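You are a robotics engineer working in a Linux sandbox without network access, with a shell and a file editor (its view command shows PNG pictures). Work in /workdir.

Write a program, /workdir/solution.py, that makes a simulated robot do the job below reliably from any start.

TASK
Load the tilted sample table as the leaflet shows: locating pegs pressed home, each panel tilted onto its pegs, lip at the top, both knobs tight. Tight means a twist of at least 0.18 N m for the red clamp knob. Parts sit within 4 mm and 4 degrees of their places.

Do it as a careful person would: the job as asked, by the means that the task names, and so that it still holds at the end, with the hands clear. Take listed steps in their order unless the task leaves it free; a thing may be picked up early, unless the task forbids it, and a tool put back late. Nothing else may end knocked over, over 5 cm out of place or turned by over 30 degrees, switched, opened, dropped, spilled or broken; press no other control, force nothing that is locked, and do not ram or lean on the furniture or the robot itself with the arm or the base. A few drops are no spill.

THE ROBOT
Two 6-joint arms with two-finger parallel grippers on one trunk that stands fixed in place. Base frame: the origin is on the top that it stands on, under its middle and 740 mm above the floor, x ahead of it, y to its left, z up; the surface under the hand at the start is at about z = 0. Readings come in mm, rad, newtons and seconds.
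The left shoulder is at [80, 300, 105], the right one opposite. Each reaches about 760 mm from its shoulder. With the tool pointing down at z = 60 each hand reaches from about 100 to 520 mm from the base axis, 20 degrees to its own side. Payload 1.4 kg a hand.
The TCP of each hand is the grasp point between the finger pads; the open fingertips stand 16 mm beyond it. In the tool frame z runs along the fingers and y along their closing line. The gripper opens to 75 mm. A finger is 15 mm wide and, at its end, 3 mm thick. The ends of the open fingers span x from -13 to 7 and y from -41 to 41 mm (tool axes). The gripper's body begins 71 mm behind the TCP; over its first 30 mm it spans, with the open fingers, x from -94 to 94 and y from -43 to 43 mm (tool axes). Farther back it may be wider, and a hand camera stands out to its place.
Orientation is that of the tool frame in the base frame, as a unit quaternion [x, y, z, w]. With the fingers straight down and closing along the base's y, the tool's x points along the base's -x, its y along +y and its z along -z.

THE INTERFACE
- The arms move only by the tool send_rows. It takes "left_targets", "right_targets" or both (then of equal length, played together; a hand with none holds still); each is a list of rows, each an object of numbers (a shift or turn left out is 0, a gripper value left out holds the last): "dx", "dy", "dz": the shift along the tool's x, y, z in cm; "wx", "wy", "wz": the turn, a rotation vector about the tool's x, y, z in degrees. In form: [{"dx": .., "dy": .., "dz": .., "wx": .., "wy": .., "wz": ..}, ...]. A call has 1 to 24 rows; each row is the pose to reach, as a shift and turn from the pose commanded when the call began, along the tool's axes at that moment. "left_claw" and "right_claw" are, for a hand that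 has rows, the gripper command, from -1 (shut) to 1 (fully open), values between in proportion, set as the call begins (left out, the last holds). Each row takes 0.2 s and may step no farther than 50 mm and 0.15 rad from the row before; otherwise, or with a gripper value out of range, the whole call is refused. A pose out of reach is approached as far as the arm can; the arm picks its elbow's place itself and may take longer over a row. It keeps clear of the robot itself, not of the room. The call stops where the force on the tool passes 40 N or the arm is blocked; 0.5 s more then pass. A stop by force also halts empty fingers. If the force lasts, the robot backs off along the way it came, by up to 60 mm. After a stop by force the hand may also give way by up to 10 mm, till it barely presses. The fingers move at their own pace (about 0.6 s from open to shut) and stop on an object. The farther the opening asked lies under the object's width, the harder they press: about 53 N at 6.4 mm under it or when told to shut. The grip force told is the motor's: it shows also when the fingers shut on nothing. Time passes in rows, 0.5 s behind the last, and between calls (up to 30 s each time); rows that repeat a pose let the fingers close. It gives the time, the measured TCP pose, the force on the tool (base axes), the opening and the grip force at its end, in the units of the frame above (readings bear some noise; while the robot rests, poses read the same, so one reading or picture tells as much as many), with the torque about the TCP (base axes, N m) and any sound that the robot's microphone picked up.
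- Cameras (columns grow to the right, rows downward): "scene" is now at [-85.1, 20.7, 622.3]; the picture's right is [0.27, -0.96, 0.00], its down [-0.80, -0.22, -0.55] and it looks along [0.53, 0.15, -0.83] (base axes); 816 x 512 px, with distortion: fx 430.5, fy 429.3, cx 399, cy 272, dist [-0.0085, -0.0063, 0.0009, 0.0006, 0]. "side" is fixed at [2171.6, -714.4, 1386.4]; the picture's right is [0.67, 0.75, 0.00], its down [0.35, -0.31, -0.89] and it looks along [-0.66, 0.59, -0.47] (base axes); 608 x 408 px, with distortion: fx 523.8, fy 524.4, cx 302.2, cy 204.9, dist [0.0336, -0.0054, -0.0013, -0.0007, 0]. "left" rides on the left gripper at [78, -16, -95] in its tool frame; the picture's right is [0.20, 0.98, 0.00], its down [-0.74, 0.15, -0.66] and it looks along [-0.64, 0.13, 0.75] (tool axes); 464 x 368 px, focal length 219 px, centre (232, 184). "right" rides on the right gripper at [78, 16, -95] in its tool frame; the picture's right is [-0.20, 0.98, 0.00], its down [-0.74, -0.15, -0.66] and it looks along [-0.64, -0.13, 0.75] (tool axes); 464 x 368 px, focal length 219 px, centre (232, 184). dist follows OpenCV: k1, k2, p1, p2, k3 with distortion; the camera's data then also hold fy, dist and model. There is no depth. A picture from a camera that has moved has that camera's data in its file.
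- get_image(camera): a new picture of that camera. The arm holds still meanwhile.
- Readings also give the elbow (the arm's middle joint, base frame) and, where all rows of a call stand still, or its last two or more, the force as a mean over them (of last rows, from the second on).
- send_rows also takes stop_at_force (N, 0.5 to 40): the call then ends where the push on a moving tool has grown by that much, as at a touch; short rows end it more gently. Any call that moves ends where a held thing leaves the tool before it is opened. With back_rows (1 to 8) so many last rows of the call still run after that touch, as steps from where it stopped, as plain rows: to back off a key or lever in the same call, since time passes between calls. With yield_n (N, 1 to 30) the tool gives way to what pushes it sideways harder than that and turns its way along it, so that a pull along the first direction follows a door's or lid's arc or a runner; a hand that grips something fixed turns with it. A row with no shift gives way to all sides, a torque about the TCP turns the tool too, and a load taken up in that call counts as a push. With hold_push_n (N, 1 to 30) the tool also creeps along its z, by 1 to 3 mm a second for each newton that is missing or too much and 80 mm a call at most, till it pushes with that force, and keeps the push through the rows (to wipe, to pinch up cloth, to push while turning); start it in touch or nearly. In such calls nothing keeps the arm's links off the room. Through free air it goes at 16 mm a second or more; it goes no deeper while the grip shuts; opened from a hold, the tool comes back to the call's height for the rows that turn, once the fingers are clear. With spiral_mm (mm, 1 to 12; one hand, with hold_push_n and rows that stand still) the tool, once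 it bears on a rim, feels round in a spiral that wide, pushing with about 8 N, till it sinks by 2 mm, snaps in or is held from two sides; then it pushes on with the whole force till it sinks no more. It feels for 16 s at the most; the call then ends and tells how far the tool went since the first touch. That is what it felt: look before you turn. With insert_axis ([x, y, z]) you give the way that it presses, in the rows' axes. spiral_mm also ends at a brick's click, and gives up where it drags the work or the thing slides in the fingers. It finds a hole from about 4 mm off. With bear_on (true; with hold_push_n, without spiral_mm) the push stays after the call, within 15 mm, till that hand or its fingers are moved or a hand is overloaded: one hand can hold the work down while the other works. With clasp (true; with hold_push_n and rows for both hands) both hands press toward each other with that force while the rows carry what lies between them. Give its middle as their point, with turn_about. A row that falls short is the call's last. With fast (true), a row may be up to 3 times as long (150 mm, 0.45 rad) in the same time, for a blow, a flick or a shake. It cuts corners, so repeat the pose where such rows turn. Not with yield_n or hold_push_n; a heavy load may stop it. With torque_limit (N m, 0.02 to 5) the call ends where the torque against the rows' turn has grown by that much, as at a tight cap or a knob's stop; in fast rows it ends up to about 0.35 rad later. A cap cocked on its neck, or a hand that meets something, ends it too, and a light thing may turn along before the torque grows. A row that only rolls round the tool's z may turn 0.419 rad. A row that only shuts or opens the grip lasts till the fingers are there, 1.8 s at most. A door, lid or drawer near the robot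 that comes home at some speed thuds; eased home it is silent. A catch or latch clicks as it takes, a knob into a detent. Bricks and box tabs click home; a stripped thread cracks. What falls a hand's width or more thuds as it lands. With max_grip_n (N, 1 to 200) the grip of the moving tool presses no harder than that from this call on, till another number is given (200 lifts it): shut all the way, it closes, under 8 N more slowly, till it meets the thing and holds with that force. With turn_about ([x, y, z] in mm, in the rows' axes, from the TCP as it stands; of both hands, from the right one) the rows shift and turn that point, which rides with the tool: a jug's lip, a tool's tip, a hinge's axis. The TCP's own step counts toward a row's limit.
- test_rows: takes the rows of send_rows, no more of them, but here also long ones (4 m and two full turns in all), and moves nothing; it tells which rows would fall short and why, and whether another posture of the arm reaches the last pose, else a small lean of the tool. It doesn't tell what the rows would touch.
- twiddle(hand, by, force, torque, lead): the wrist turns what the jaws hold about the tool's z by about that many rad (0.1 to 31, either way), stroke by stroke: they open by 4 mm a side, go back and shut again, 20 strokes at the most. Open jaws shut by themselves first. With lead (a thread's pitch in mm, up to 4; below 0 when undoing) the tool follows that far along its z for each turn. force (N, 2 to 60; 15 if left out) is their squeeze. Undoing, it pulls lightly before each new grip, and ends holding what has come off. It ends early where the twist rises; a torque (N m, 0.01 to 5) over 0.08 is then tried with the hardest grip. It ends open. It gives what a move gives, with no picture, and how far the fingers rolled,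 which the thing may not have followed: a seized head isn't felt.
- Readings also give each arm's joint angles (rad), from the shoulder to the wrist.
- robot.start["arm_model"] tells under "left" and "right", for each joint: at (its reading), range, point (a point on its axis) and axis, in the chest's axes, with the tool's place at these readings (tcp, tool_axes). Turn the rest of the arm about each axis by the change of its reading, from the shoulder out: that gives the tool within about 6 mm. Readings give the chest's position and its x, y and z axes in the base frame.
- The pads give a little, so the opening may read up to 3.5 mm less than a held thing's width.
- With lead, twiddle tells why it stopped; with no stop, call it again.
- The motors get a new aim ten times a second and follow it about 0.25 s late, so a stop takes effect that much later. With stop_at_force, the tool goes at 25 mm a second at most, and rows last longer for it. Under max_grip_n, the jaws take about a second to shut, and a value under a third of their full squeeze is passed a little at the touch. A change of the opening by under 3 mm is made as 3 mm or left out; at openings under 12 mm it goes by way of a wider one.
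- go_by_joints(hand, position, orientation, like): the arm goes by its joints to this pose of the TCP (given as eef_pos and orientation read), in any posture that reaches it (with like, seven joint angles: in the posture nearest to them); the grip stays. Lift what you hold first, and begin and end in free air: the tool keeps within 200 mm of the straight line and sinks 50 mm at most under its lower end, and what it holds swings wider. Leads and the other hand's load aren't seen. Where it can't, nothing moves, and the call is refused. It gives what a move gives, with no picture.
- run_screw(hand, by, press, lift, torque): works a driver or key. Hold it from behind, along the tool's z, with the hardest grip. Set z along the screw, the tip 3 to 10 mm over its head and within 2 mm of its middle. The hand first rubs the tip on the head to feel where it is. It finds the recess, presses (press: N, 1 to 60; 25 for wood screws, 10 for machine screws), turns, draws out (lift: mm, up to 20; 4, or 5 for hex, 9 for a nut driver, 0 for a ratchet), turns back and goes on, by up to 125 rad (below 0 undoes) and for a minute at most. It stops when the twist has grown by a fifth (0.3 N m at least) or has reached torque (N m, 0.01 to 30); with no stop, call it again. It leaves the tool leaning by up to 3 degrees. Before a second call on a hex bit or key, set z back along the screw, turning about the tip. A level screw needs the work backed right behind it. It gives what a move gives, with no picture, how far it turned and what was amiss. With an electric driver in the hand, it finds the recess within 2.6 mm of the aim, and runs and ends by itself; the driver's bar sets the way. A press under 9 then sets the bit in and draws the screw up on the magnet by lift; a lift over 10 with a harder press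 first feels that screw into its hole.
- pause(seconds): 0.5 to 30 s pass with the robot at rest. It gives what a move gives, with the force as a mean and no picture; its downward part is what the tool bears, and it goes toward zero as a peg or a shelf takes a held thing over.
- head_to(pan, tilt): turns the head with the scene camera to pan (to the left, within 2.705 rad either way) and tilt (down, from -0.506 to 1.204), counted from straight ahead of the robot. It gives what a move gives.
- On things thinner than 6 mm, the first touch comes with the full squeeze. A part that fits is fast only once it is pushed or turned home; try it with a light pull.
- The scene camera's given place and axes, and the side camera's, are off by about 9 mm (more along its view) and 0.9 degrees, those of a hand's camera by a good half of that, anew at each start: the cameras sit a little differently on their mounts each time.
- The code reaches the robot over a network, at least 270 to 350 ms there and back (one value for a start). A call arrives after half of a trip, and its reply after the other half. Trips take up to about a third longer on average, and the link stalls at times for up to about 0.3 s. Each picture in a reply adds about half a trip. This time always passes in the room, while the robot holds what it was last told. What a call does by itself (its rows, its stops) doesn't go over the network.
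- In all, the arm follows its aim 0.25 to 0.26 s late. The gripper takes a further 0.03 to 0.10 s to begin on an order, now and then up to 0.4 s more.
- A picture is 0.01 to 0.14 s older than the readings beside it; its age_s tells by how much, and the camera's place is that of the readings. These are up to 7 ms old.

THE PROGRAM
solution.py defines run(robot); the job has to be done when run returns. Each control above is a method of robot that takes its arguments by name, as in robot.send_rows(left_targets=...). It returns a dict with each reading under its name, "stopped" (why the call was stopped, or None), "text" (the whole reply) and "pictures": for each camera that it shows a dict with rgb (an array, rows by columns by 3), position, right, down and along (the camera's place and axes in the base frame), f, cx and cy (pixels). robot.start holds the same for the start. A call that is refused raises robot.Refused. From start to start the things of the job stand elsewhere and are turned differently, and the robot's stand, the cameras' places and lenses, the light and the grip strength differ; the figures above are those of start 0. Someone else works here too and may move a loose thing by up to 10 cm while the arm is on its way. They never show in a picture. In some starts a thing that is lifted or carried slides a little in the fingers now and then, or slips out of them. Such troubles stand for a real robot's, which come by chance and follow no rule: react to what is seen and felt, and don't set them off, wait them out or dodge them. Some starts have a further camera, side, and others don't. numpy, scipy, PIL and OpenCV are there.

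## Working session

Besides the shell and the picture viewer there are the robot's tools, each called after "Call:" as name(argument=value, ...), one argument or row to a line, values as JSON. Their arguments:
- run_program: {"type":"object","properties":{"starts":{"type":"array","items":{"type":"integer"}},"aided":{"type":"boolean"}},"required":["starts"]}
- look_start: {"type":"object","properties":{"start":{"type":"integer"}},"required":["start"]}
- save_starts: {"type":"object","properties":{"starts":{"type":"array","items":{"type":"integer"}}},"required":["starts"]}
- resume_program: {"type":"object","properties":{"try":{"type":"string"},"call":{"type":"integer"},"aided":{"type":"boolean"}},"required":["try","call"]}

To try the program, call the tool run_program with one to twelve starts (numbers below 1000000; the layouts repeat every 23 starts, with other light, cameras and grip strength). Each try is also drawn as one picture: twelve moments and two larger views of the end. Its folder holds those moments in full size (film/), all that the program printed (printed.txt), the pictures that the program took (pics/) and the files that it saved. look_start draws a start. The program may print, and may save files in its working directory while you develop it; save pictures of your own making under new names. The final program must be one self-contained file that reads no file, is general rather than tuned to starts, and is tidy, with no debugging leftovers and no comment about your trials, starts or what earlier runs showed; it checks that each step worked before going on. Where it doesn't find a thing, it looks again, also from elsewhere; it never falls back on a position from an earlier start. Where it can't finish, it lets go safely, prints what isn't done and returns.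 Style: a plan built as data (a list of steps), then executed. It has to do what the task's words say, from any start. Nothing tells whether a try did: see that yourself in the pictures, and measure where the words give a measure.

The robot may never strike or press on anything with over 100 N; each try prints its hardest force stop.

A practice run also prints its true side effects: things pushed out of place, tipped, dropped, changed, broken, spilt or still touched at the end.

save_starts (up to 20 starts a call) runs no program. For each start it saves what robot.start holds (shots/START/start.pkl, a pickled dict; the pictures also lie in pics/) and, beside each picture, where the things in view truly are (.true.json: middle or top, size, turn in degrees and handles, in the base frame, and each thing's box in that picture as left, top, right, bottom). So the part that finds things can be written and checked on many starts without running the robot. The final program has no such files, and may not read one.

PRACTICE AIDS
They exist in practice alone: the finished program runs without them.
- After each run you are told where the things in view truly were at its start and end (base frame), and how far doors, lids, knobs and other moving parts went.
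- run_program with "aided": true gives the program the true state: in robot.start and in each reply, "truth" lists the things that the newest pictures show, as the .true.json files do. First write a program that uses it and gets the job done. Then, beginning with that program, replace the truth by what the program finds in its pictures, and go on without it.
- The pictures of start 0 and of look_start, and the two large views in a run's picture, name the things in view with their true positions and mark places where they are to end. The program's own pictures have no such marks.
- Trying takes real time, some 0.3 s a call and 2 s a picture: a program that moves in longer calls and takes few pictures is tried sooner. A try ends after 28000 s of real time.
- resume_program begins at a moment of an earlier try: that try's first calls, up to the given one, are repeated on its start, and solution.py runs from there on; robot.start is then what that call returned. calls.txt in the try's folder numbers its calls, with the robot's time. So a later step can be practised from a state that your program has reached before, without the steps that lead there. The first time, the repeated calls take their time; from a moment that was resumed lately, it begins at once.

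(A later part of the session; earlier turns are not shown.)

```bash
cd /workdir && cat src/f_hands.py src/g_jobs.py
```

```text
# ---------------------------------------------------------------- taking and holding

SNUG = 8.0    # how much nearer than the rest of the arm the fingers may come to a thing
AROUND = np.arange(0, 360, 10) * DEG


def rate(arm, ways, cost=0.0, ignore=(), gap=7.0, thorough=False, **outfit):
    """The cost of each way, a row of tool poses: infinite where it is out of reach or not free."""
    joints = arm.solve(ways)
    room = leeway(joints).min(-1)
    cost = np.where(room > 0.035, cost + 0.08 / np.maximum(room, 0.035), np.inf)
    cost = cost + 0.1 * np.nan_to_num(norm((joints[:, 0] - arm.joints()) * JOINT_COST, axis=-1))
    order, rated = np.argsort(cost)[:min(np.isfinite(cost).sum(), 900)], np.full(len(cost), np.inf)
    for start in range(0, len(order), 30):
        batch = order[start:start + 30]
        if cost[batch[0]] > rated.min() and not thorough:
            break
        gaps = arm.clearance(joints[batch].reshape(-1, 6), ignore, snug=SNUG, **outfit).reshape(len(batch), -1).min(-1)
        rated[batch] = np.where(gaps >= gap, cost[batch] + 0.015 * np.maximum(18 - gaps, 0) ** 2, np.inf)
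    return rated


def cheapest(costs, trouble):
    if not len(costs) or np.isinf(np.min(costs)):
        raise Setback(trouble)
    return int(np.argmin(costs))


def entries(tools):
    """The ways that lead along the fingers into the tool poses."""
    return tools[:, None] @ shift(z=[-55, -20, 0])


@dataclass
class Grasp:
    """A way to hold a thing: tool poses in the thing's frame, and what each costs."""
    tools: np.ndarray
    cost: np.ndarray
    opening: float
    width: float

    def rate(self, arm, thing):
        return rate(arm, entries(thing.pose @ self.tools), self.cost, [thing], opening=self.opening)

    def way(self, arm, thing):
        best = cheapest(self.rate(arm, thing), f'the {arm.hand} hand cannot get at the {thing.kind}')
        return entries(thing.pose @ self.tools)[best]


def from_above(height, depth, leans, opening, width, wanted=0.0):
    """Grasps of a round thing from its top, the TCP short of a height on its axis by depth."""
    yaw, lean = grid(AROUND, np.array(leans) * DEG)
    return Grasp(shift(z=height) @ pointing(yaw, lean) @ shift(z=-depth), 3 * np.abs(lean - wanted * DEG), opening, width)


def from_the_side(height, yaws, leans, slants, opening, width):
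    """Grasps of a lying peg across its axis, at a height along that."""
    yaw, lean, slant = grid(*(np.array(angles) * DEG for angles in (yaws, leans, slants)))
    tools = shift(z=height) @ turn(Y, -np.pi / 2) @ turn(X, slant) @ pointing(yaw, lean) @ shift(z=-9)
    return Grasp(tools, 2 * np.abs(lean) + 3 * np.abs(slant), opening, width)


PEG_BY_HEAD = from_above(16, 9, [0], 40, 2 * HEAD_RADIUS)
PEG_TO_LAY = from_above(14, 8, range(-35, 36, 5), 40, 2 * HEAD_RADIUS, wanted=-35)
PEG_BY_SIDE = from_the_side(HEAD / 2, [0, 180], range(-30, 46, 15), range(-24, 25, 8), 32, 2 * HEAD_RADIUS)
PEG_BY_PIN = from_the_side(-9.5, [180], [0], [0], 26, 2 * PIN_RADIUS)


def close_in(arm, way, opening):
    """Go the last stretch of a way, which brings the open fingers around a thing."""
    arm.must(arm.line(way[1], opening))
    arm.settle(way[1], depth=0.3)
    arm.must(arm.line(way[2], pace=0.3))
    if arm.settle(way[2], depth=0.6) > 6:
        arm.line(way[0])
        raise Setback('the fingers were held up on their way in')


def seize(arm, thing, width):
    """Shut the fingers on a round thing, which they bring square and into their middle."""
    opening = arm.width()
    if abs(arm.grip(0) - width + 1.2) > 3:
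        arm.grip(opening)
        arm.line(arm.pose() @ shift(z=-45))
        raise Setback(f'the fingers missed the {thing.kind}')
    arm.cell.things.remove(thing)
    pose = inv(arm.pose()) @ thing.pose
    thing.pose = shift(pose[X, 3], 0, pose[Z, 3]) @ turn(Y, np.arctan2(pose[X, Z], pose[Z, Z]))
    arm.held, arm.held_width = thing, arm.width()


def approach(arm, thing, grasp):
    """Bring the open fingers around a loose thing, after a look from close by."""
    park(arm.cell.other(arm))
    way = grasp.way(arm, thing)
    for _ in range(3):
        arm.go(way[0], FULL_OPENING)
        if thing not in look(arm):
            raise Setback(f'the {thing.kind} is not where it was seen')
        way = grasp.way(arm, thing)
        off = to_vector(inv(arm.pose()) @ way[0])
        if norm(off[:3]) < 12 and norm(off[3:]) < 0.3:
            return close_in(arm, way, grasp.opening)
    raise Setback(f'the {thing.kind} does not keep still')


def take(arm, thing, grasp):
    approach(arm, thing, grasp)
    seize(arm, thing, grasp.width)
    arm.line(shift(z=35) @ arm.pose())
    check_hold(arm)


def check_hold(arm):
    if arm.width() < arm.held_width - 1.5:
        kind, arm.held = arm.held.kind, None
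        raise Setback(f'the {kind} slipped from the {arm.hand} hand')


def let_go(arm, opening, back=45):
    """Open the fingers and draw them back; gives the thing, with its pose in the base frame."""
    thing, arm.held = arm.held, None
    thing.pose = arm.pose() @ thing.pose
    arm.grip(opening)
    arm.line(arm.pose() @ shift(z=-back))
    return thing


def resting_poses(thing):
    """Poses in which a held round thing may be let go on the bench, those it then takes, and their cost."""
    xs, ys = np.arange(130, 400, 35.0), np.arange(-420, 430, 35.0)
    if thing.kind == 'knob':
        x, y, yaw = grid(xs, ys, AROUND[::3])
        return (shift(x, y, 0) @ turn(Z, yaw),) * 2 + (0 * x,)
    x, y, yaw, slope, spin = grid(xs, ys, AROUND[::3], np.array([0, 10, 20, 30, 43]) * DEG, [0, np.pi])
    height = np.maximum(HEAD_RADIUS * np.cos(slope), PIN * np.sin(slope) + PIN_RADIUS * np.cos(slope))
    flat = shift(x, y, HEAD_RADIUS) @ turn(Z, yaw) @ turn(Y, np.pi / 2)
    return shift(z=height - HEAD_RADIUS) @ flat @ turn(Y, -slope) @ turn(Z, spin), flat, 5 * slope


def put_down(arm, taker=None, grasp=None):
    """Lay a held peg or knob on a free spot, one at which the taker has a grasp of it."""
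    cell, thing = arm.cell, arm.held
    poses, after, cost = resting_poses(thing)
    room = np.min([box_distance(obstacle, place(after)) for _, obstacle in cell.obstacles()], 0)
    cost = np.where(room > 45, cost + 30 / np.minimum(room, 90) + norm(place(poses) - place(arm.pose()), axis=-1) / 400, np.inf)
    ways = shift(z=[45, 12, 0.5]) @ (poses @ inv(thing.pose))[:, None]
    if taker:
        ease = np.max([leeway(taker.solve(entries(after @ tool))).min(-1) for tool in grasp.tools[::3]], 0)
        cost = np.where(ease > 0.12, cost + 0.1 / np.maximum(ease, 0.12), np.inf)
    way = ways[cheapest(rate(arm, ways, cost, gap=5, opening=arm.width() + 14), f'no free spot for the {thing.kind}')]
    arm.go(way[0])
    check_hold(arm)
    arm.line(way[1])
    arm.line(way[2], pace=0.3)
    cell.things.append(thing)
    let_go(arm, arm.width() + 16, 50)
    if thing.kind == 'peg':
        thing.pose = lying(thing.middle() * [1, 1, 0] + [0, 0, HEAD_RADIUS], np.arctan2(*thing.pose[1::-1, Z]))
    arm.grip(FULL_OPENING)
    look(arm)


def refit_held(arm, view):
    """Measure anew how a round thing sits in the fingers."""
    tool, thing = view.tool(), arm.held
    fit = view.fit(contour(HEAD_BODY if thing.kind == 'peg' else CAP_BODY), tool @ thing.pose,
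                   [1.5, 0.5, 2, 1e-3, 0.03, 1e-3], (6, 4, 3, 2))
    if fit.share > 0.6:
        thing.pose = inv(tool) @ fit.pose
    view.cover(carry(tool, thing.body()))


def hand_over(giver):
    """Pass a peg, held by its pin, to the other hand, which takes it by the head."""
    cell, peg = giver.cell, giver.held
    taker = cell.other(giver)
    grasp = Grasp(shift(z=16) @ pointing(np.array([0.5, -0.5]) * np.pi, 0) @ shift(z=-9), np.zeros(2), 44, 2 * HEAD_RADIUS)
    x, y, z, yaw, pitch, roll = grid([150, 200, 250], [-60, 0, 60], [60, 100, 140], AROUND[::2],
                                     np.arange(0, 91, 15) * DEG, AROUND[::2])
    tools = shift(x, y, z) @ pointing(yaw, pitch, roll)
    cost = np.where(leeway(giver.solve(tools)) > 0.25, z / 100, np.inf)
    tools, cost = tools[np.isfinite(cost)], cost[np.isfinite(cost)]
    cost = np.min([rate(taker, entries(tools @ peg.pose @ tool), cost, [giver], 20, True) for tool in grasp.tools], 0)
    giver.go(tools[cheapest(rate(giver, tools[:, None], cost, gap=25), 'no room to hand the peg over')])
    check_hold(giver)
    refit_held(giver, View(giver))
    in_hand, giver.held = peg.pose, None
    peg.pose = giver.pose() @ in_hand
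    cell.things.append(peg)
    try:
        taker.go(grasp.way(taker, peg)[0], FULL_OPENING)
        fit = View(taker).fit(contour(HEAD_BODY), peg.pose, [3, 3, 3, 1e-3, 1e-3, 1e-3], (8, 6, 4, 3, 2))
        print('handover', fit.agreeing, fit.share, to_vector(inv(peg.pose) @ fit.pose)[:3])
        if fit.share < 0.6:
            raise Setback('the peg does not show in the other hand')
        peg.pose = fit.pose
        close_in(taker, grasp.way(taker, peg), grasp.opening)
        View(taker), View(giver)
        seize(taker, peg, grasp.width)
    except Setback:
        cell.things.remove(peg)
        peg.pose, giver.held = in_hand, peg
        raise
    giver.grip(40)
    taker.line(taker.pose() @ shift(z=-45))
    check_hold(taker)


# ---------------------------------------------------------------- the steps of the job

def table_from(view):
    """The table's pose as a close view shows it."""
    cell = view.arm.cell
    for thing in cell.loaded.values():
        view.cover(carry(cell.table(), thing.body()))
    fit = view.fit(table_edges, cell.table(), [3, 3, 3, 0.01, 0.01, 0.01], (5, 3, 2, 2))
    print('table', fit.agreeing, round(fit.share, 2), to_vector(inv(cell.table()) @ fit.pose)[:3])
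    return fit.pose if fit.agreeing >= 30 and fit.share > 0.6 else cell.table()


def seatings(table, seat, in_hand):
    """The ways that bring a held round thing down the table's normal to its seat."""
    return (table @ seat @ turn(Z, AROUND))[:, None] @ shift(z=[50, 18, 0]) @ inv(in_hand)


def aim_at(arm, seat):
    """Bring a held round thing before its seat and look at both; gives the pose that it is to have."""
    cell, thing = arm.cell, arm.held
    park(cell.other(arm))
    ways = seatings(cell.table(), seat, thing.pose)
    best = cheapest(rate(arm, ways, 0, ['table'], opening=arm.width() + 24), f'no way to the seat of the {thing.kind}')
    arm.go(ways[best, 0])
    check_hold(arm)
    view = View(arm)
    before = thing.pose
    refit_held(arm, view)
    print('in hand', to_vector(inv(before) @ thing.pose)[[0, 1, 2, 4]], end=' ')
    return table_from(view) @ seat @ turn(Z, AROUND[best])


def height_over(arm, home):
    return carry(inv(home), place(arm.pose() @ arm.held.pose))[Z]


def bear_down(arm, home, heights, forces, sway=0.0):
    """Aim a held thing at heights over its home and push it along its axis, with a little circling."""
    in_hand = arm.held.pose
    now = shift(*carry(inv(home), place(arm.pose() @ in_hand)))
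    postures = arm.solve(home @ shift(now[X, 3], now[Y, 3], heights) @ inv(in_hand))
    postures -= arm.solve(home @ now @ inv(in_hand))
    angle = np.arange(len(forces)) * np.pi / 3
    sway = sway * np.sin(np.linspace(0, np.pi, len(forces)))
    push = np.c_[sway * np.cos(angle), sway * np.sin(angle), -np.asarray(forces, float)] @ home[:3, :3].T
    return arm.send(arm.unstrained() + postures + np.sign(postures[-1]) * STICTION + arm.strain(push, place(in_hand)), learn=0)


TAPS = np.vstack([np.zeros((2, 3)), circle(1.7, count=6), circle(3.2, count=8)])


def tap_in(arm, home, entry):
    """Tap a held thing around its seat till it passes the height at which it would bear on the rim."""
    for k, offset in enumerate(TAPS):
        over = home @ shift(*offset[:2], entry + 3.5) @ inv(arm.held.pose)
        arm.line(over, pace=0.3, learn=0)
        arm.settle(over, within=0.8, depth=0.25)
        was = carry(inv(home), place(arm.pose() @ arm.held.pose))
        bear_down(arm, home, entry - np.minimum(np.linspace(-1, 14, 12), 6), np.clip(np.arange(12) - 2, 0, 5), 1.5)
        check_hold(arm)
        print(f'tap{k}', was.round(1), round(entry - height_over(arm, home), 1), end=' ')
        if height_over(arm, home) < entry - 7:
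            return True
        arm.line(home @ shift(*offset[:2], entry + 10) @ inv(arm.held.pose), learn=0)
    return False


def press_peg(arm, name, seat):
    for _ in range(3):
        home = aim_at(arm, seat)
        if tap_in(arm, home, PIN):
            for force in (14, 21, 28, 34):
                heard = bear_down(arm, home, np.zeros(4), [force - 6, force, force, force]).get('heard', '')
                print(force, round(height_over(arm, home), 1), heard, end=' ')
                if 'snap' in heard:
                    bear_down(arm, home, np.full(3, height_over(arm, home) + 3), [force / 2, 0, 0])
                    print(name, arm.hand, round(height_over(arm, home), 1))
                    let_go(arm, 44)
                    arm.cell.loaded[name] = Thing('peg', seat)
                    return
        arm.line(home @ shift(z=45) @ inv(arm.held.pose), learn=0)
    raise Setback(f'{name} did not go home')


def easiest(options):
    """Of several (arm, thing, grasp), the one that is simplest to carry out, or None."""
    costs = [grasp.rate(arm, thing).min() for arm, thing, grasp in options]
    return options[int(np.argmin(costs))] if np.isfinite(costs).any() else None


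def set_peg(cell, hole):
    """Fetch a locating peg and press it home in a hole, counted from the left."""
    name, seat = f'peg {hole}', shift(HOLES[hole - 1])
    in_hand = inv(PEG_BY_HEAD.tools[0])
    able = [arm for arm in cell.arms
            if np.isfinite(rate(arm, seatings(cell.table(), seat, in_hand), 0, ['table', cell.other(arm)]).min())]
    for _ in range(3):
        standing = [peg for peg in cell.loose('peg') if peg.upright()]
        flat = [peg for peg in cell.loose('peg') if not peg.upright()]
        if option := easiest([(arm, peg, PEG_BY_HEAD) for arm in able for peg in standing]):
            take(*option)
            return press_peg(option[0], name, seat)
        if option := easiest([(cell.other(arm), peg, PEG_BY_PIN) for arm in able for peg in flat]):
            take(*option)
            hand_over(option[0])
            return press_peg(cell.other(option[0]), name, seat)
        option = (easiest([(arm, peg, PEG_BY_SIDE) for arm in cell.arms for peg in flat])
                  or easiest([(arm, peg, PEG_TO_LAY) for arm in cell.arms for peg in standing]))
        if not option:
            break
        take(*option)
        put_down(option[0], option[0] if cell.other(option[0]) in able else cell.other(option[0]), PEG_BY_PIN)
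    raise Setback('no peg can be taken')
```

```bash
cd /workdir && cat src/c_camera.py src/d_table.py
```

```text
# ---------------------------------------------------------------- the hand cameras

MOUNT_DOUBT = np.array([4.5, 4.5, 4.5, 0.007, 0.007, 0.007])


def camera_pose(picture):
    u, _, v = np.linalg.svd(np.c_[picture['right'], picture['down'], picture['along']])
    return frame(u @ v, picture['position'])


def finger_outline(side, opening):
    """Points around one finger, in the tool frame."""
    profile = [(6, 16, 3), (-6, 16, 3), (6, -45, 25), (-55, -35, 20), (-92, -50, 25), (6, -60, 27)]
    return np.array([(x, side * (opening / 2 + out), z) for x, z, thick in profile for out in (0, thick)])


@dataclass
class Edges:
    """Points on the outlines of a thing, each with the way its edge runs.

    Seen from the camera the thing lies to the left of that way. The contrast is
    1 where it is darker than what lies beside it, -1 where brighter, 0 where unknown.
    """
    points: np.ndarray
    runs: np.ndarray
    contrast: np.ndarray

    @staticmethod
    def join(parts):
        return Edges(*(np.concatenate([getattr(part, name) for part in parts])
                       for name in ('points', 'runs', 'contrast')))

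    @staticmethod
    def line(start, end, count, contrast=0):
        start, end = np.asarray(start, float), np.asarray(end, float)
        share = 0.08 + 0.84 * (np.arange(count)[:, None] + 0.5) / count
        return Edges(start + share * (end - start), np.tile(unit(end - start), (count, 1)), np.full(count, contrast))

    @staticmethod
    def rings(centres, radius, count, contrast=0):
        rim = circle(1, count=count)
        points = (np.asarray(centres, float)[:, None] + radius * rim).reshape(-1, 3)
        return Edges(points, np.tile(np.cross([0, 0, 1], rim), (len(centres), 1)), np.full(len(points), contrast))

    def only(self, keep):
        return Edges(self.points[keep], self.runs[keep], self.contrast[keep])


@dataclass
class Fit:
    """A pose found from edges, how well they fix it, and how many of them agree."""
    pose: np.ndarray
    information: np.ndarray
    agreeing: int
    share: float
    support: float = 0.0    # the agreeing edges, counted by their strength


class View:
    """One picture of a hand camera."""

    def __init__(self, arm):
        picture = arm.cell.robot.get_image(camera=arm.hand)['pictures'][arm.hand]
        self.arm, self.heading, self.opening = arm, arm.heading, arm.width()
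        self.rgb = cv2.GaussianBlur(np.asarray(picture['rgb'], np.float32), (0, 0), 0.6)
        self.focal, self.centre = picture['f'], np.array([picture['cx'], picture['cy']])
        self.read = solve_joints(arm.hand, camera_pose(picture) @ inv(arm.told_mount))
        self.free = np.ones(self.rgb.shape[:2], np.uint8)
        for side in (-1, 1):
            self.cover(carry(self.tool(), finger_outline(side, self.opening)), 6 if arm.sightings else 20)
        self.cover(carry(self.tool(), corners([-94, -60, -72], [9, 60, -58])), 6)

    def tool(self):
        return self.arm.pose(self.read + self.arm.misreading(self.read, self.heading))

    def camera(self):
        return self.tool() @ self.arm.mount

    def flatten(self, seen):
        return seen[..., :2] / np.maximum(seen[..., 2:], 1) * self.focal + self.centre

    def project(self, points):
        return self.flatten(carry(inv(self.camera()), points))

    def rays(self, pixels):
        pixels = (np.asarray(pixels, float) - self.centre) / self.focal
        return np.concatenate([pixels, np.ones_like(pixels[..., :1])], -1) @ self.camera()[:3, :3].T

    def on_level(self, pixels, height):
        """Where the rays through pixels meet a level plane."""
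        eye, rays = place(self.camera()), self.rays(pixels)
        return eye + rays * (height - eye[Z]) / np.minimum(rays[..., Z:], -1e-3)

    def silhouette(self, points, margin=0):
        """The mask of the convex body around points."""
        seen = carry(inv(self.camera()), points)
        mask = np.zeros(self.free.shape, np.uint8)
        if (seen[:, Z] > 5).sum() > 2:
            hull = cv2.convexHull(np.round(self.flatten(seen[seen[:, Z] > 5])).astype(np.int32))
            cv2.fillConvexPoly(mask, hull, 1)
            if margin:
                cv2.polylines(mask, [hull], True, 1, 2 * margin)
        return mask

    def cover(self, points, margin=3):
        self.free = self.free & (1 - self.silhouette(points, margin))

    def sample(self, image, pixels):
        return cv2.remap(image, pixels[..., 0].astype(np.float32), pixels[..., 1].astype(np.float32),
                         cv2.INTER_LINEAR, borderMode=cv2.BORDER_REPLICATE)

    def shows(self, pixels, free=None):
        free = self.free if free is None else free
        inside = np.all((pixels > 3) & (pixels < np.array(free.shape[::-1]) - 4), -1)
        column, row = np.moveaxis(np.where(inside[..., None], pixels, 0).astype(int), -1, 0)
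        return inside & (free[row, column] > 0)

    def seek_edges(self, image, pixels, normals, contrast, reach):
        """Along each normal, the offset of the likeliest edge and its strength."""
        steps = np.arange(-reach - 1.5, reach + 1.6, 0.5)
        profile = np.atleast_3d(self.sample(image, pixels[:, None] + normals[:, None] * steps[:, None]))
        slope = (profile[:, 4:] + profile[:, 3:-1] - profile[:, 1:-3] - profile[:, :-4]) / 3
        steps, grey = steps[2:-2], slope.mean(-1)
        any_change = np.sqrt((slope ** 2).mean(-1) + 2 * ((slope - grey[..., None]) ** 2).mean(-1))
        strength = np.where(contrast[:, None] == 0, any_change, grey * contrast[:, None])
        peak = (strength[:, 1:-1] >= strength[:, 2:]) & (strength[:, 1:-1] >= strength[:, :-2])
        merit = np.sqrt(np.maximum(strength, 0)) * np.exp(-0.5 * (steps / reach) ** 2)
        best, each = np.argmax(merit[:, 1:-1] * peak, 1) + 1, np.arange(len(pixels))
        before, at, after = (strength[each, best + k] for k in (-1, 0, 1))
        offset = steps[best] + 0.5 * np.clip(0.5 * (before - after) / np.minimum(before - 2 * at + after, -1e-3), -0.5, 0.5)
        return offset, np.where(peak[each, best - 1], at, 0)

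    def fit(self, edges_of, pose, doubt, reaches=(6, 4, 3, 2, 2), image=None, free=None):
        """Move a pose, as far as its doubt allows, till the thing's edges lie on those in the picture."""
        image = self.rgb if image is None else image
        camera = self.camera()
        first = seen = inv(camera) @ pose
        prior = np.diag(1 / np.asarray(doubt, float) ** 2)
        for reach in reaches:
            edges = edges_of(place(inv(seen)))
            points = carry(seen, edges.points)
            edges = edges.only((points[:, Z] > 20) & self.shows(self.flatten(points), free))
            if len(edges.points) < 6:
                return Fit(pose, np.zeros((6, 6)), 0, 0.0)
            pixels = self.flatten(carry(seen, edges.points))
            runs = unit(self.flatten(carry(seen, edges.points + 0.1 * edges.runs)) - pixels)
            normals = np.c_[-runs[:, 1], runs[:, 0]]
            offset, strength = self.seek_edges(image, pixels, normals, edges.contrast, reach)
            found = pixels + normals * offset[:, None]
            for _ in range(4):
                points = carry(seen, edges.points)
                misfit = ((found - self.flatten(points)) * normals).sum(-1)
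                slope = np.c_[normals, -(normals * points[:, :2]).sum(-1) / points[:, Z]] * self.focal / points[:, Z:]
                slope = slope @ seen[:3, :3]
                slope = np.c_[slope, np.cross(edges.points, slope)]
                weight = (strength > 3) * np.clip(strength / 15, 0, 1) / (1 + (misfit / (0.25 * reach)) ** 2)
                information = slope.T @ (slope * weight[:, None])
                pull = slope.T @ (weight * misfit) - prior @ to_vector(inv(first) @ seen)
                seen = seen @ from_vector(np.linalg.solve(information + prior, pull))
        agree = (strength > 3) & (np.abs(misfit) < 1)
        return Fit(camera @ seen, information, int(agree.sum()), float(agree.mean()),
                   float((np.clip(strength / 12, 0, 1) / (1 + (misfit / 0.6) ** 2)).sum()))


def viewpoint(arm, points, distance, toward, roll=None, aside=(0.0, 0.0), gap=30):
    """A free posture from which the camera sees the points, about along a direction."""
    points = np.atleast_2d(points)
    yaw, pitch, rolls, far = grid(np.arange(-180, 180, 15) * DEG, np.arange(0, 75, 7) * DEG,
                                  np.arange(-180, 180, 15) * DEG, distance * np.array([0.85, 1, 1.15]))
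    tools = pointing(yaw, pitch, rolls)
    cameras = tools @ arm.mount
    sight = cameras[:, :3, :3] @ unit(np.array([aside[0], aside[1] - 0.45, 1]))
    astray = np.arccos(np.clip(sight @ unit(np.asarray(toward, float)), -1, 1))
    tools[:, :3, 3] = points.mean(0) - sight * far[:, None] - place(cameras)
    joints = arm.solve(tools)
    seen = carry(inv(tools @ arm.mount), points)
    across, down = np.moveaxis(seen[..., :2] / np.maximum(seen[..., 2:], 1), -1, 0)
    shown = (np.abs(across) < 0.97) & (down > -0.78) & (down < np.maximum(-0.15, 0.8 * np.abs(across) - 0.45))
    cost = (4 * astray + 3 * np.abs(np.log(far / distance)) - 5 * shown.mean(-1) + 0.3 * np.abs(joints[:, 4] - np.pi / 2)
            + 0.15 * norm((joints - arm.joints()) * JOINT_COST, axis=-1))
    if roll is not None:
        cost += 1.2 * np.abs(joints[:, 5] - roll)
    return first_free(arm, joints, cost, gap)


def first_free(arm, joints, cost, gap, **options):
    """The cheapest of the postures that is within reach and keeps the gap."""
    order = np.flatnonzero(leeway(joints) > 0.05)
    order = order[np.argsort(cost[order])]
    for start in range(0, min(len(order), 1200), 40):
        batch = joints[order[start:start + 40]]
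        free = arm.clearance(batch, **options) >= gap
        if free.any():
            return batch[free.argmax()]
    raise Setback(f'no free posture for the {arm.hand} arm')


# ---------------------------------------------------------------- the sample table
# Its frame lies on the plate, in the middle of the row of holes: x runs along the row
# to the robot's right, y up the slope, z out of the plate.

TILT = 47.3 * DEG
ROW_HEIGHT = 63.0
SLOT_PITCH = 126.0
HOLES = np.array([-156.8, -94.9, -31, 31, 94.9, 156.8])
HOLE_RADIUS = 3.85
RAILS = SLOT_PITCH * np.array([-1.5, -0.5, 0.5, 1.5])
RAIL_SPANS = ((17.7, 60.2), (119.8, 158.0))
RAIL_FOOT, RAIL_TOP, RAIL_HEIGHT = 5.5, 3.9, 5.5
PLATE = np.array([[-196.4, -18.1], [196.4, 176.2]])
STUDS = np.array([[-SLOT_PITCH / 2, 88.5], [SLOT_PITCH / 2, 88.5]])


def table_pose(x, y, yaw):
    return shift(x, y, ROW_HEIGHT) @ turn(Z, yaw - np.pi / 2) @ turn(X, TILT)


def table_edges(eye):
    parts = [Edges.rings(np.c_[HOLES, 0 * HOLES, 0 * HOLES], HOLE_RADIUS, 12, 1)]
    (left, low), (right, high) = PLATE
    outline = [(left, low, 0), (right, low, 0), (right, high, 0), (left, high, 0)]
    parts += [Edges.line(outline[k], outline[(k + 1) % 4], count) for k, count in enumerate((40, 16, 30, 16))]
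    for x, (low, high) in itertools.product(RAILS, RAIL_SPANS):
        base, top = (np.array([(x - half, low, z), (x + half, low, z), (x + half, high, z), (x - half, high, z)])
                     for half, z in ((RAIL_FOOT, 0), (RAIL_TOP, RAIL_HEIGHT)))
        for k, count in enumerate((2, 6, 2, 6)):
            following = (k + 1) % 4
            flank_shows = np.cross(base[following] - base[k], top[k] - base[k]) @ (eye - base[k]) > 0
            rim = base if flank_shows and count == 6 else top
            parts.append(Edges.line(rim[k], rim[following], count, -1))
    return Edges.join(parts)


def table_marks():
    """The holes, then the middles of the rails."""
    return np.array([(x, 0, 0) for x in HOLES] + [(x, np.mean(span), 0) for x in RAILS for span in RAIL_SPANS])


def spot_table(view, guess, reach):
    """A rough pose of the bare table, from the pattern of its dark holes and bright rails."""
    cell = 1.5
    xs, ys = np.arange(-410 - reach[0], 410 + reach[0], cell), np.arange(-70 - reach[1], 240 + reach[1], cell)
    pixels = view.project(carry(guess, np.dstack([*np.meshgrid(xs, ys), np.ones((len(ys), len(xs)))])))
    shown = view.shows(pixels)
    grey = cv2.GaussianBlur(np.log(view.sample(view.rgb.mean(-1), pixels) + 12), (0, 0), 1)
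    closed = [cv2.morphologyEx(grey, cv2.MORPH_CLOSE, np.ones(shape)) for shape in ((1, 11), (11, 1))]
    holes = np.clip((np.minimum(*closed) - grey) / 0.5, 0, 1)
    rails = np.clip(cv2.blur(cv2.morphologyEx(grey, cv2.MORPH_TOPHAT, np.ones((1, 15))), (3, 17)) / 0.3, 0, 1)
    holes, rails = (cv2.GaussianBlur(cv2.dilate(marks * shown, np.ones((5, 5))), (0, 0), 1.5) for marks in (holes, rails))
    bare = cv2.blur(-(is_bench(view.sample(view.rgb, pixels)) & shown).astype(np.float32), (9, 9))
    points = table_marks()
    marks = [(rails if y else holes, x, y) for x, y, _ in points]
    against = [(bare, x, y) for x in np.linspace(-170, 170, 5) for y in (10, 90)]
    against += [(-0.5 * rails, side * 2.5 * SLOT_PITCH, np.mean(span)) for side in (-1, 1) for span in RAIL_SPANS]
    columns, rows = (int(2 * span / cell) - 4 for span in reach)
    best = (-np.inf, None)
    sizes = 1 + np.linspace(-1, 1, 11) * (0.05 + reach[1] / 600)
    for angle, size, taller in zip(*grid(np.arange(-9, 9.1, 1.5) * DEG, sizes, [0.92, 0.96, 1, 1.04, 1.08])):
        warp, score = turn(Z, angle)[:2, :2] @ np.diag([size, size * taller]), 0
        for image, x, y in marks + against:
            column, row = np.round((warp @ [x, y] - reach - [xs[0], ys[0]]) / cell).astype(int)
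            score = score + image[row:row + rows, column:column + columns]
        row, column = np.unravel_index(score.argmax(), score.shape)
        if score[row, column] > best[0]:
            best = (score[row, column], warp, np.array([column, row]) * cell - reach)
    found = view.project(carry(guess, np.c_[points[:, :2] @ best[1].T + best[2], points[:, 2]]))
    inward = inv(view.camera()) @ guess @ shift(*best[2])
    step = least_squares(lambda step: np.r_[(view.flatten(carry(inward @ from_vector(step), points)) - found).ravel(),
                                            step[:3] / 50, step[3:] / 0.05],
                         np.zeros(6), x_scale=[1, 1, 1, 0.005, 0.005, 0.005]).x
    return view.camera() @ inward @ from_vector(step)


def is_bench(rgb):
    red, green, blue = np.moveaxis(rgb + 4, -1, 0)
    return (green > 1.22 * red) & (green > 1.05 * blue)


@dataclass
class Sighting:
    """The table as a camera saw it, with the readings of the moment."""
    read: np.ndarray
    heading: np.ndarray
    seen: np.ndarray
    weights: np.ndarray

    @staticmethod
    def of(view, fit):
        seen = inv(view.camera()) @ fit.pose
        scatter = inv(fit.information / 3 + np.diag([1e-4] * 3 + [1] * 3))
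        lever = np.eye(6)
        lever[:3, 3:] = np.cross(np.eye(3), place(inv(seen)))
        scatter += lever @ np.diag([0.25] * 3 + [0.0012] * 3) ** 2 @ lever.T
        return Sighting(view.read, view.heading, seen, np.linalg.cholesky(inv(scatter)).T)


def calibrate(cell):
    """Fit the table's place and the errors of the arms and their cameras to all sightings."""
    arms = [arm for arm in cell.arms if arm.sightings]
    scale = np.r_[ERROR_DOUBT.ravel(), STAND_DOUBT, MOUNT_DOUBT]

    def adopt(values):
        cell.table_place = values[:3] * [100, 100, 0.1]
        for arm, own in zip(arms, values[3:].reshape(len(arms), -1) * scale):
            arm.errors = USUAL_ERRORS + own[:18].reshape(3, 6)
            arm.stand = USUAL_STAND + own[18:24]
            arm.mount = arm.told_mount @ from_vector(own[24:])

    def misfits(arm):
        read, heading, seen, weights = (np.array([getattr(each, name) for each in arm.sightings])
                                        for name in ('read', 'heading', 'seen', 'weights'))
        off = inv(arm.pose(read + arm.misreading(read, heading)) @ arm.mount @ seen) @ cell.table()
        off = np.c_[place(off), Rotation.from_matrix(off[:, :3, :3]).as_rotvec()]
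        return np.einsum('nij,nj->ni', weights, off)

    def residuals(values):
        adopt(values)
        tamed = [off / (1 + (off ** 2).sum(-1, keepdims=True) / 60) ** 0.4 for off in map(misfits, arms)]
        return np.r_[np.concatenate(tamed).ravel(), values[3:], values[2]]

    start = [np.r_[(arm.errors - USUAL_ERRORS).ravel(), arm.stand - USUAL_STAND,
                   to_vector(inv(arm.told_mount) @ arm.mount)] / scale for arm in arms]
    adopt(least_squares(residuals, np.r_[cell.table_place / [100, 100, 0.1], np.concatenate(start)], max_nfev=25).x)
    return {arm.hand: norm(misfits(arm), axis=-1) for arm in arms}
```

```bash
cd /workdir && cat src/d_things.py src/e_cell.py
```

```text
# ---------------------------------------------------------------- the loose things
# A panel's frame lies on the middle of its sheet, with y toward the lip; the block's on the
# middle of its top. A peg's lies under its head and a knob's under its flange, with z up the axis.

PANEL = np.array([55.0, 75.0])
SHEET, LIP, REST_HEIGHT = 2.0, 20.0, 30.0
PANEL_HOLES = np.c_[tuple(grid(np.arange(-2, 3) * 16.0, np.arange(-3, 4) * 16.0, [0.0]))]
BLOCK, BLOCK_HEIGHT = np.array([78.0, 50.0]), 20.0
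BLOCK_HOLES = np.c_[tuple(grid([-52.0, 0, 52], [-27.0, 27], [0.0]))]
HEAD_RADIUS, HEAD, PIN_RADIUS, PIN = 10.0, 24.0, 3.5, 14.0
CAP_RADIUS, CAP_FOOT, KNOB, FLANGE_RADIUS = 15.0, 10.0, 26.0, 20.0
LEAFLET_LEAN = 25 * DEG
PANELS = ('gold', 'black', 'silver')
HEAD_BODY = np.vstack([circle(HEAD_RADIUS), circle(HEAD_RADIUS, HEAD - 2), circle(HEAD_RADIUS - 2, HEAD)])
PIN_BODY = np.vstack([circle(PIN_RADIUS, 0, 8), circle(PIN_RADIUS, -PIN, 8)])
CAP_BODY = np.vstack([circle(CAP_RADIUS, CAP_FOOT), circle(CAP_RADIUS, KNOB - 1), circle(CAP_RADIUS - 1, KNOB)])
FLAT_DOUBT = [20, 20, 5, 0.02, 0.02, 0.2]
BOXES = {'peg': [([-10, -10, 0], [10, 10, HEAD]), ([-4, -4, -PIN], [4, 4, 0])],
         'knob': [([-14, -14, 0], [14, 14, KNOB]), ([-19, -19, 0], [19, 19, 4])],
         'block': [([*-BLOCK, -BLOCK_HEIGHT], [*BLOCK, 0])],
         **{name: [([*-PANEL, -SHEET], [*PANEL, 0]), ([-PANEL[X], PANEL[Y] - SHEET, 0], [*PANEL, LIP])] for name in PANELS}}
BALLS = {'peg': np.vstack([balls([0, 0, 7], [0, 0, 17], 11, 2), balls([0, 0, -3], [0, 0, -11], 4, 2)]),
         'knob': np.vstack([[0, 0, 16, 16], np.c_[circle(17, 3, 10), np.full(10, 4)]]),
         'panel': np.vstack([balls([-52, y, z], [52, y, z], 3, 9)
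                             for y, z in [(y, -1) for y in np.linspace(-72, 72, 11)] + [(74, 17)]])}
REST_BOX = ([-45, -55, -SHEET - REST_HEIGHT], [45, 55, -SHEET])


@dataclass(eq=False)
class Thing:
    kind: str
    pose: np.ndarray
    seen_from: float = np.inf

    def body(self):
        return carry(self.pose, np.vstack([corners(*part) for part in BOXES[self.kind]]))

    def balls(self):
        own = BALLS.get(self.kind, BALLS['panel'])
        return np.c_[carry(self.pose, own[:, :3]), own[:, 3]]

    def middle(self):
        return carry(self.pose, [0, 0, {'peg': HEAD / 2, 'knob': KNOB - 8}.get(self.kind, 0)])

    def upright(self):
        return self.pose[Z, Z] > 0.7


def contour(body, contrast=0, count=48):
    """The edges of a convex body, as a function of the eye's place."""
    def edges(eye):
        back = unit(eye - body.mean(0))
        across = unit(np.cross(back, [0.3, 0.5, 0.8]))
        rays = body - eye
        flat = rays @ np.c_[across, np.cross(back, across)] / -(rays @ back)[:, None]
        ring = cv2.convexHull(flat.astype(np.float32), returnPoints=False).ravel()
        ring = np.r_[ring, ring[0]]
        along = np.r_[0, np.cumsum(norm(np.diff(flat[ring], axis=0), axis=-1))]
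        at = (np.arange(count) + 0.5) * along[-1] / count
        points = np.c_[tuple(np.interp(at, along, column) for column in body[ring].T)]
        return Edges(points, unit(np.diff(body[ring], axis=0))[np.searchsorted(along, at) - 1], np.full(count, contrast))
    return edges


def panel_outline(eye):
    (x, y), inner = PANEL, PANEL[Y] - SHEET
    top, low = (y if eye[Z] > LIP else inner), (0 if eye[Y] > -y else -SHEET)
    parts = [Edges.line([-x, -y, low], [x, -y, low], 20)]
    for side in (-1, 1):
        z = -SHEET if side * eye[X] > x else 0
        parts += [Edges.line([side * x, -y, z], [side * x, inner, z], 24), Edges.line([side * x, y, 0], [side * x, y, LIP], 4)]
    parts.append(Edges.line([x, top, LIP], [-x, top, LIP], 20))
    foot_y, foot_z = (inner, 0) if eye[Y] < y else (y, -SHEET)
    return Edges.join(parts + [Edges.line([x, foot_y, foot_z], [-x, foot_y, foot_z], 14)])


def panel_edges(eye):
    return Edges.join([panel_outline(eye), Edges.rings(PANEL_HOLES, 4.0, 8)])


block_outline = contour(corners(*BOXES['block'][0]), 0, 100)


def block_edges(eye):
    return Edges.join([block_outline(eye), Edges.rings(BLOCK_HOLES, 4.0, 8, 1)])


def colours(view):
    """Masks of the bench and of what is dark, pale, gold or red against it."""
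    bench = is_bench(view.rgb)
    sample = view.rgb[bench & (view.free > 0)]
    shade = np.median(sample, 0) if len(sample) > 500 else np.array([80.0, 125, 95])
    red, green, blue = np.moveaxis(view.rgb + 3, -1, 0)
    is_red = (red > 1.6 * green) & (red > 1.35 * blue) & (blue > 0.62 * green) & (red > 0.7 * shade[0])
    gold = (green > 1.45 * blue) & (red > 1.05 * green) & ~is_red
    plain = ~(bench | gold | is_red)
    return {'bench': bench, 'gold': gold, 'knob': is_red,
            'black': ~bench & (green < 0.75 * shade[1]) & ~is_red, 'silver': plain & (red > 1.35 * shade[0])}


def spot_slab(view, mask, free, height, half):
    """Level poses at which a rectangle fills the mask, the best first."""
    cell, eye = 3.0, place(view.camera())
    xs, ys = (eye[axis] + np.arange(-480, 480, cell) for axis in (X, Y))
    pixels = view.project(np.dstack([*np.meshgrid(xs, ys), np.full((len(ys), len(xs)), height)]))
    shown = view.shows(pixels, free) & (view.rays(pixels)[..., Z] < 0)
    votes = (2 * view.sample(mask.astype(np.float32), pixels) - 1) * shown
    offsets = np.dstack(np.meshgrid(*[np.arange(-37, 38) * cell] * 2))
    scores, yaws = [], np.arange(0, np.pi, 5 * DEG)
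    for yaw in yaws:
        beyond = (np.abs(offsets @ turn(Z, yaw)[:2, :2]) - half).max(-1)
        inside, around = beyond < -1, (beyond > 3) & (beyond < 16)
        scores.append(cv2.filter2D(votes.astype(np.float32), -1, 0.65 * inside / inside.sum() - 0.35 * around / around.sum(),
                                   borderType=cv2.BORDER_CONSTANT))
    best, which = np.max(scores, 0), np.argmax(scores, 0)
    for _ in range(3):
        row, column = np.unravel_index(best.argmax(), best.shape)
        if best[row, column] < 0.4:
            return
        yield shift(xs[column], ys[row], height) @ turn(Z, yaws[which[row, column]])
        cv2.circle(best, (int(column), int(row)), 25, -1, -1)


def fit_panel(view, pose, free, doubt=FLAT_DOUBT):
    """Fit a panel, minding that its holes also match when taken a row off."""
    best = view.fit(panel_edges, pose, doubt, (7, 5, 3, 2), free=free)
    for _ in range(3):
        rivals = [view.fit(panel_edges, best.pose @ shift(*step), doubt, (3, 2), free=free)
                  for step in ((0, 16), (0, -16), (16, 0), (-16, 0))]
        rival = max(rivals, key=lambda fit: fit.support)
        if rival.support <= best.support:
            break
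        best = rival
    return view.fit(panel_edges, best.pose, doubt, (2, 2), free=free)


def find_panel(view, kind, masks, free):
    for height in (REST_HEIGHT + SHEET, SHEET):
        for pose in spot_slab(view, masks[kind], free, height, PANEL):
            rough = view.fit(panel_outline, pose @ turn(Z, np.pi * (pose[X, Y] < 0)), [20, 20, 1, 0.005, 0.005, 0.1], (8, 5), free=free)
            fit = fit_panel(view, rough.pose, free)
            turned = view.fit(panel_edges, fit.pose @ turn(Z, np.pi), FLAT_DOUBT, (2, 2), free=free)
            fit = turned if turned.support > fit.support + 8 else fit
            if fit.agreeing > 140 and fit.share > 0.65 and abs(fit.pose[Z, 3] - height) < 14:
                return [Thing(kind, fit.pose)]
    return []


def find_block(view, masks, free):
    for pose in spot_slab(view, masks['black'], free, BLOCK_HEIGHT, BLOCK):
        rough = view.fit(block_outline, pose, [20, 20, 2, 0.01, 0.01, 0.2], (8, 5, 3), free=free)
        fit = view.fit(block_edges, rough.pose, FLAT_DOUBT, (4, 3, 2, 2), free=free)
        top = view.silhouette(carry(fit.pose, corners([-60, -40, 0], [60, 40, 0]))) & free
        if fit.agreeing > 50 and fit.share > 0.55 and masks['gold'][top > 0].sum() < 0.01 * top.sum():
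            return [Thing('block', fit.pose)]
    return []


def round_blobs(view, mask, free, height, radius):
    """The middles of the patches of a mask that are as thick as a round thing on the bench would be."""
    mask = cv2.morphologyEx(mask.astype(np.uint8), cv2.MORPH_CLOSE, np.ones((3, 3))) & free
    depth = cv2.GaussianBlur(cv2.distanceTransform(mask, cv2.DIST_L2, 5), (0, 0), 1.5)
    rows, columns = np.nonzero((depth > 2.5) & (depth == cv2.dilate(depth, np.ones((7, 7)))))
    found = []
    for pixel in sorted(zip(columns, rows), key=lambda pixel: -depth[pixel[::-1]]):
        point = view.on_level(pixel, height)
        distance = carry(inv(view.camera()), point)[Z]
        size = (depth[pixel[::-1]] + 1) * distance / view.focal / radius
        if distance < 480 and 0.6 < size < 1.6 and all(norm(point - other) > 1.7 * radius for _, other in found):
            found.append((np.array(pixel, float), point))
    return found


def overlap(view, body, mask, free):
    """How well a body's silhouette fits a mask: 1 where it is filled and nothing lies around it."""
    inside, around = view.silhouette(body), view.silhouette(body, 4)
    around = (around - inside) & free
    return (mask[(inside & free) > 0].sum() / max(inside.sum(), 1)
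            - mask[around > 0].sum() / max(around.sum(), 1))


def stands_out(view, body, ground, free):
    """Whether most of what lies around a body is ground."""
    around = (view.silhouette(body, 12) - view.silhouette(body, 4)) & free
    return ground[around > 0].sum() > 0.5 * around.sum()


def find_knobs(view, masks, free):
    redness = view.rgb[..., 0] - view.rgb[..., 1]
    knobs = []
    for _, point in round_blobs(view, masks['knob'], free, KNOB - 8, CAP_RADIUS):
        fit = view.fit(contour(CAP_BODY, -1), shift(*point[:2]), [20, 20, 2, 1e-3, 1e-3, 1e-3], image=redness, free=free)
        cap = carry(fit.pose, np.vstack([CAP_BODY, circle(FLANGE_RADIUS)]))
        if (fit.agreeing > 26 and overlap(view, carry(fit.pose, CAP_BODY), masks['knob'], free) > 0.55
                and stands_out(view, cap, masks['bench'] | masks['black'], free)):
            knobs.append(Thing('knob', fit.pose))
    return knobs


def lying(point, heading):
    """A peg on its side, with the middle of its head at a point and the head toward a heading."""
    return shift(*point) @ turn(Z, heading) @ turn(Y, np.pi / 2) @ shift(z=-HEAD / 2)


def find_pegs(view, masks, free, block):
    pale, redness, pegs = masks['silver'], view.rgb[..., 0], []
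    holes = [] if block is None else carry(block.pose, BLOCK_HOLES)
    for pixel, point in round_blobs(view, pale, free, HEAD_RADIUS, HEAD_RADIUS):
        raised = view.on_level(pixel, BLOCK_HEIGHT + HEAD / 2)
        if any(norm((raised - hole)[:2]) < 14 for hole in holes):
            fit = view.fit(contour(HEAD_BODY, -1), shift(*raised[:2], BLOCK_HEIGHT), [20, 20, 2, 1e-3, 1e-3, 1e-3],
                           image=redness, free=free)
        else:
            poses = [lying(point, heading) for heading in np.arange(0, np.pi, 12 * DEG)]
            pose = max(poses, key=lambda each: overlap(view, carry(each, HEAD_BODY), pale, free))
            fits = [view.fit(contour(HEAD_BODY, -1), lying(point, np.arctan2(*pose[1::-1, Z]) + angle),
                             [2, 20, 20, 0.3, 1e-3, 1e-3], image=redness, free=free) for angle in (0, np.pi)]
            fit = max(fits, key=lambda each: pin_evidence(view, each.pose, masks) + 0.5 * each.share)
        peg = Thing('peg', fit.pose)
        head = carry(fit.pose, HEAD_BODY)
        if (fit.agreeing > 26 and overlap(view, head, pale, free) > 0.45
                and stands_out(view, head, masks['black' if peg.upright() else 'bench'] | masks['bench'], free)
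                and all(norm(peg.middle() - other.middle()) > 15 for other in pegs)):
            pegs.append(peg)
    return pegs


def pin_evidence(view, pose, masks):
    """The share of the pin's place that differs from the bench, where the head does not hide it."""
    shown = view.silhouette(carry(pose, PIN_BODY)) & (1 - view.silhouette(carry(pose, HEAD_BODY), 1))
    around = view.silhouette(carry(pose, PIN_BODY), 5) & (1 - view.silhouette(carry(pose, HEAD_BODY), 2)) & (1 - shown)
    if not shown.any() or not around.any():
        return 0.3
    difference = norm(view.rgb[shown > 0] - np.median(view.rgb[around > 0], 0), axis=-1)
    return (np.clip(difference / 50, 0, 1).sum() + 0.3 * 6) / (shown.sum() + 6)


def find_leaflet(view, free):
    """How far ahead the foot of the leaflet's board lies, where the view shows it."""
    xs, ys = np.arange(480, 760, 4.0), np.arange(240, 600, 6.0)
    pixels = view.project(np.dstack([*np.meshgrid(xs, ys), np.zeros((len(ys), len(xs)))]))
    masks, shown = colours(view), view.shows(pixels, free)
    pale, bench = (((view.sample(masks[name].astype(np.float32), pixels) > 0.5) & shown) for name in ('silver', 'bench'))
    edge = pale[:, 3:-1] & pale[:, 4:] & bench[:, :-4]
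    feet = xs[2 + edge.argmax(1)[edge.any(1)]]
    if len(feet) >= 8 and norm(place(view.camera())[:2] - [np.median(feet), 420]) < 350:
        return float(np.percentile(feet, 10))


def find_things(view):
    """All that lies on the bench in a view, and the part of the view that was searched."""
    cell, masks = view.arm.cell, colours(view)
    free = view.free.copy()
    for name, (inward, half) in cell.fixtures():
        free &= 1 - view.silhouette(carry(inv(inward), corners(-half, half)), 3)
    found = [thing for kind in PANELS if kind not in cell.loaded for thing in find_panel(view, kind, masks, free)]
    rest = free.copy()
    for thing in found:
        rest &= 1 - view.silhouette(thing.body(), 2)
    found += find_block(view, masks, rest & (1 - cv2.dilate(masks['silver'].astype(np.uint8), np.ones((3, 3)))))
    knobs = find_knobs(view, masks, rest)
    for knob in knobs:
        rest &= 1 - view.silhouette(carry(knob.pose, np.vstack([CAP_BODY, circle(FLANGE_RADIUS, 2)])), 1)
    block = next((thing for thing in found + cell.things if thing.kind == 'block'), None)
    return found + knobs + find_pegs(view, masks, rest, block), free


# ---------------------------------------------------------------- the work cell

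class Cell:
    """The robot and all that it knows of its bench."""

    def __init__(self, robot):
        self.robot, self.reading = robot, robot.start
        self.chance = np.random.default_rng(0)
        self.left, self.right = self.arms = [Arm(self, hand) for hand in ('left', 'right')]
        self.table_place = None    # x, y and yaw
        self.leaflet_front = None
        self.things = []           # what lies loose on the bench
        self.rests = {}            # the pose of each panel where it lay on its rest
        self.loaded = {}           # what is on the table, with its pose there

    def call(self, control, **arguments):
        self.reading = getattr(self.robot, control)(**arguments)
        return self.reading

    def other(self, arm):
        return self.right if arm is self.left else self.left

    def table(self):
        return table_pose(*self.table_place)

    def fixtures(self):
        yield 'mast', box(np.eye(4), [-170, -75, 0], [10, 75, 800])
        for arm in self.arms:
            yield arm.hand, box(shift(*foot(arm.hand)), [-50, -50, 0], [50, 50, 110])
        if self.table_place is not None:
            yield 'table', box(self.table(), [*PLATE[0], -12], [*PLATE[1], 6])
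            level = self.table() @ turn(X, -TILT)
            for side in (-1, 1):
                yield 'table', box(level, [side * 165 - 28, -35, -ROW_HEIGHT], [side * 165 + 28, 150, 10 - ROW_HEIGHT])
                yield 'table', box(self.table(), [side * 165 - 12, 0, -60], [side * 165 + 12, 150, 0])
        for name, thing in self.loaded.items():
            for part in BOXES[thing.kind]:
                yield name, box(self.table() @ thing.pose, *part)

    def obstacles(self):
        yield from self.fixtures()
        if self.leaflet_front is not None:
            yield 'leaflet', box(shift(self.leaflet_front) @ turn(Y, LEAFLET_LEAN), [0, 190, 0], [100, 820, 300])
        for pose in self.rests.values():
            yield 'rest', box(pose, *REST_BOX)
        for thing in self.things:
            for part in BOXES[thing.kind]:
                yield thing, box(thing.pose, *part)

    def loose(self, kind):
        return [thing for thing in self.things if thing.kind == kind]


def park(arm):
    """Bring an arm up and aside, out of the other's way."""
    posture = np.array([-0.7, -0.55, 1.75, 1.15, np.pi / 2, 0])
    if np.abs(arm.joints() - posture).max() > 0.1:
        arm.go(posture)


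def sight_table(cell, view, reach=None):
    """Find the table in a view and, where it shows well, learn from it."""
    guess = cell.table() if reach is None else spot_table(view, cell.table(), np.array(reach))
    fit = view.fit(table_edges, guess, [30] * 3 + [0.1] * 3, (8, 6, 4, 3, 2, 2))
    if fit.agreeing < 70 or fit.share < 0.7:
        return False
    view.arm.sightings.append(Sighting.of(view, fit))
    cell.misfits = calibrate(cell)
    return True


TABLE_VIEWS = [  # distance, bearing and dip of the line of sight, roll of the wrist, place in the picture
    (330, 0, 50, None, (0, 0)), (240, -25, 55, -80, (0.1, 0)), (200, 10, 35, -30, (-0.2, 0)),
    (270, -35, 30, 0, (0.3, -0.1)), (210, 0, 65, 30, (0, 0)), (250, 10, 45, 85, (0, -0.1)),
    (190, -30, 40, 60, (0, 0.1)), (300, -10, 55, 10, (-0.2, 0))]


def line_of_sight(bearing, dip):
    return np.array([np.cos(bearing) * np.cos(dip), np.sin(bearing) * np.cos(dip), -np.sin(dip)])


def study_table(cell, hand):
    """Look at the table from many sides, to learn its place and the arm's errors."""
    arm = getattr(cell, hand)
    park(cell.other(arm))
    if cell.table_place is None:
        cell.table_place = np.array([350.0, 100, 0])
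        arm.go(viewpoint(arm, carry(cell.table(), table_marks() * [1.5, 1, 1]), 420, line_of_sight(0, 50 * DEG)))
        sight_table(cell, View(arm), (170, 70))
    for k, (distance, bearing, dip, roll, aside) in enumerate(TABLE_VIEWS):
        marks = table_marks()
        marks = marks[SIDE[hand] * marks[:, X] > 130 - 1.1 * distance]
        toward = line_of_sight(-SIDE[hand] * bearing * DEG, dip * DEG)
        arm.go(viewpoint(arm, carry(cell.table(), marks), distance, toward, roll and roll * DEG, aside))
        sight_table(cell, View(arm), [(50, 50), (40, 40), (20, 20), None][min(len(arm.sightings), 3)])


def look(arm):
    """Take a picture, bring what is known of the loose things up to date and give those seen."""
    cell, view = arm.cell, View(arm)
    found, free = find_things(view)
    eye, seen = place(view.camera()), []
    for new in found:
        new.seen_from = norm(new.middle() - eye)
        same = [old for old in cell.loose(new.kind) if old not in seen and
                (new.kind not in ('peg', 'knob') or norm(old.middle() - new.middle()) < 18)]
        old = min(same, key=lambda old: norm(old.middle() - new.middle()), default=None)
        if old is None:
            cell.things.append(new)
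        elif new.seen_from < max(old.seen_from, 260) or norm(old.middle() - new.middle()) > 12:
            old.pose, old.seen_from = new.pose, new.seen_from
        seen.append(old or new)
        if new.kind in PANELS and new.pose[Z, 3] > REST_HEIGHT / 2:
            cell.rests[new.kind] = seen[-1].pose
    pale, bench = colours(view)['silver'], is_bench(view.rgb)
    for old in cell.things[:]:
        pixel = view.project(old.middle())
        if old not in seen and norm(old.middle() - eye) < 400 and view.shows(pixel, free):
            column, row = pixel.astype(int)
            patch = (~pale if old.kind == 'peg' else bench)[row - 3:row + 4, column - 3:column + 4]
            if patch.mean() > 0.7:
                cell.things.remove(old)
    cell.leaflet_front = find_leaflet(view, free) or cell.leaflet_front
    return seen


def look_at(arm, point, distance=290, swing=0.0):
    """Look down at a point on the bench."""
    park(arm.cell.other(arm))
    bearing = np.arctan2(*(point - foot(arm.hand))[1::-1]) + swing
    arm.go(viewpoint(arm, point, distance, line_of_sight(bearing, 66 * DEG)), FULL_OPENING)
    return look(arm)


SURVEY = {'left': [(200, 200), (220, 400), (430, 450), (520, 400)],
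          'right': [(130, -90), (280, -20), (280, -220), (230, -400), (430, -400), (450, -190), (580, -150), (600, -370)]}


def survey(cell, hand):
    """Look over an arm's side of the bench."""
    for x, y in SURVEY[hand]:
        look_at(getattr(cell, hand), np.array([x, y, 15.0]))
```

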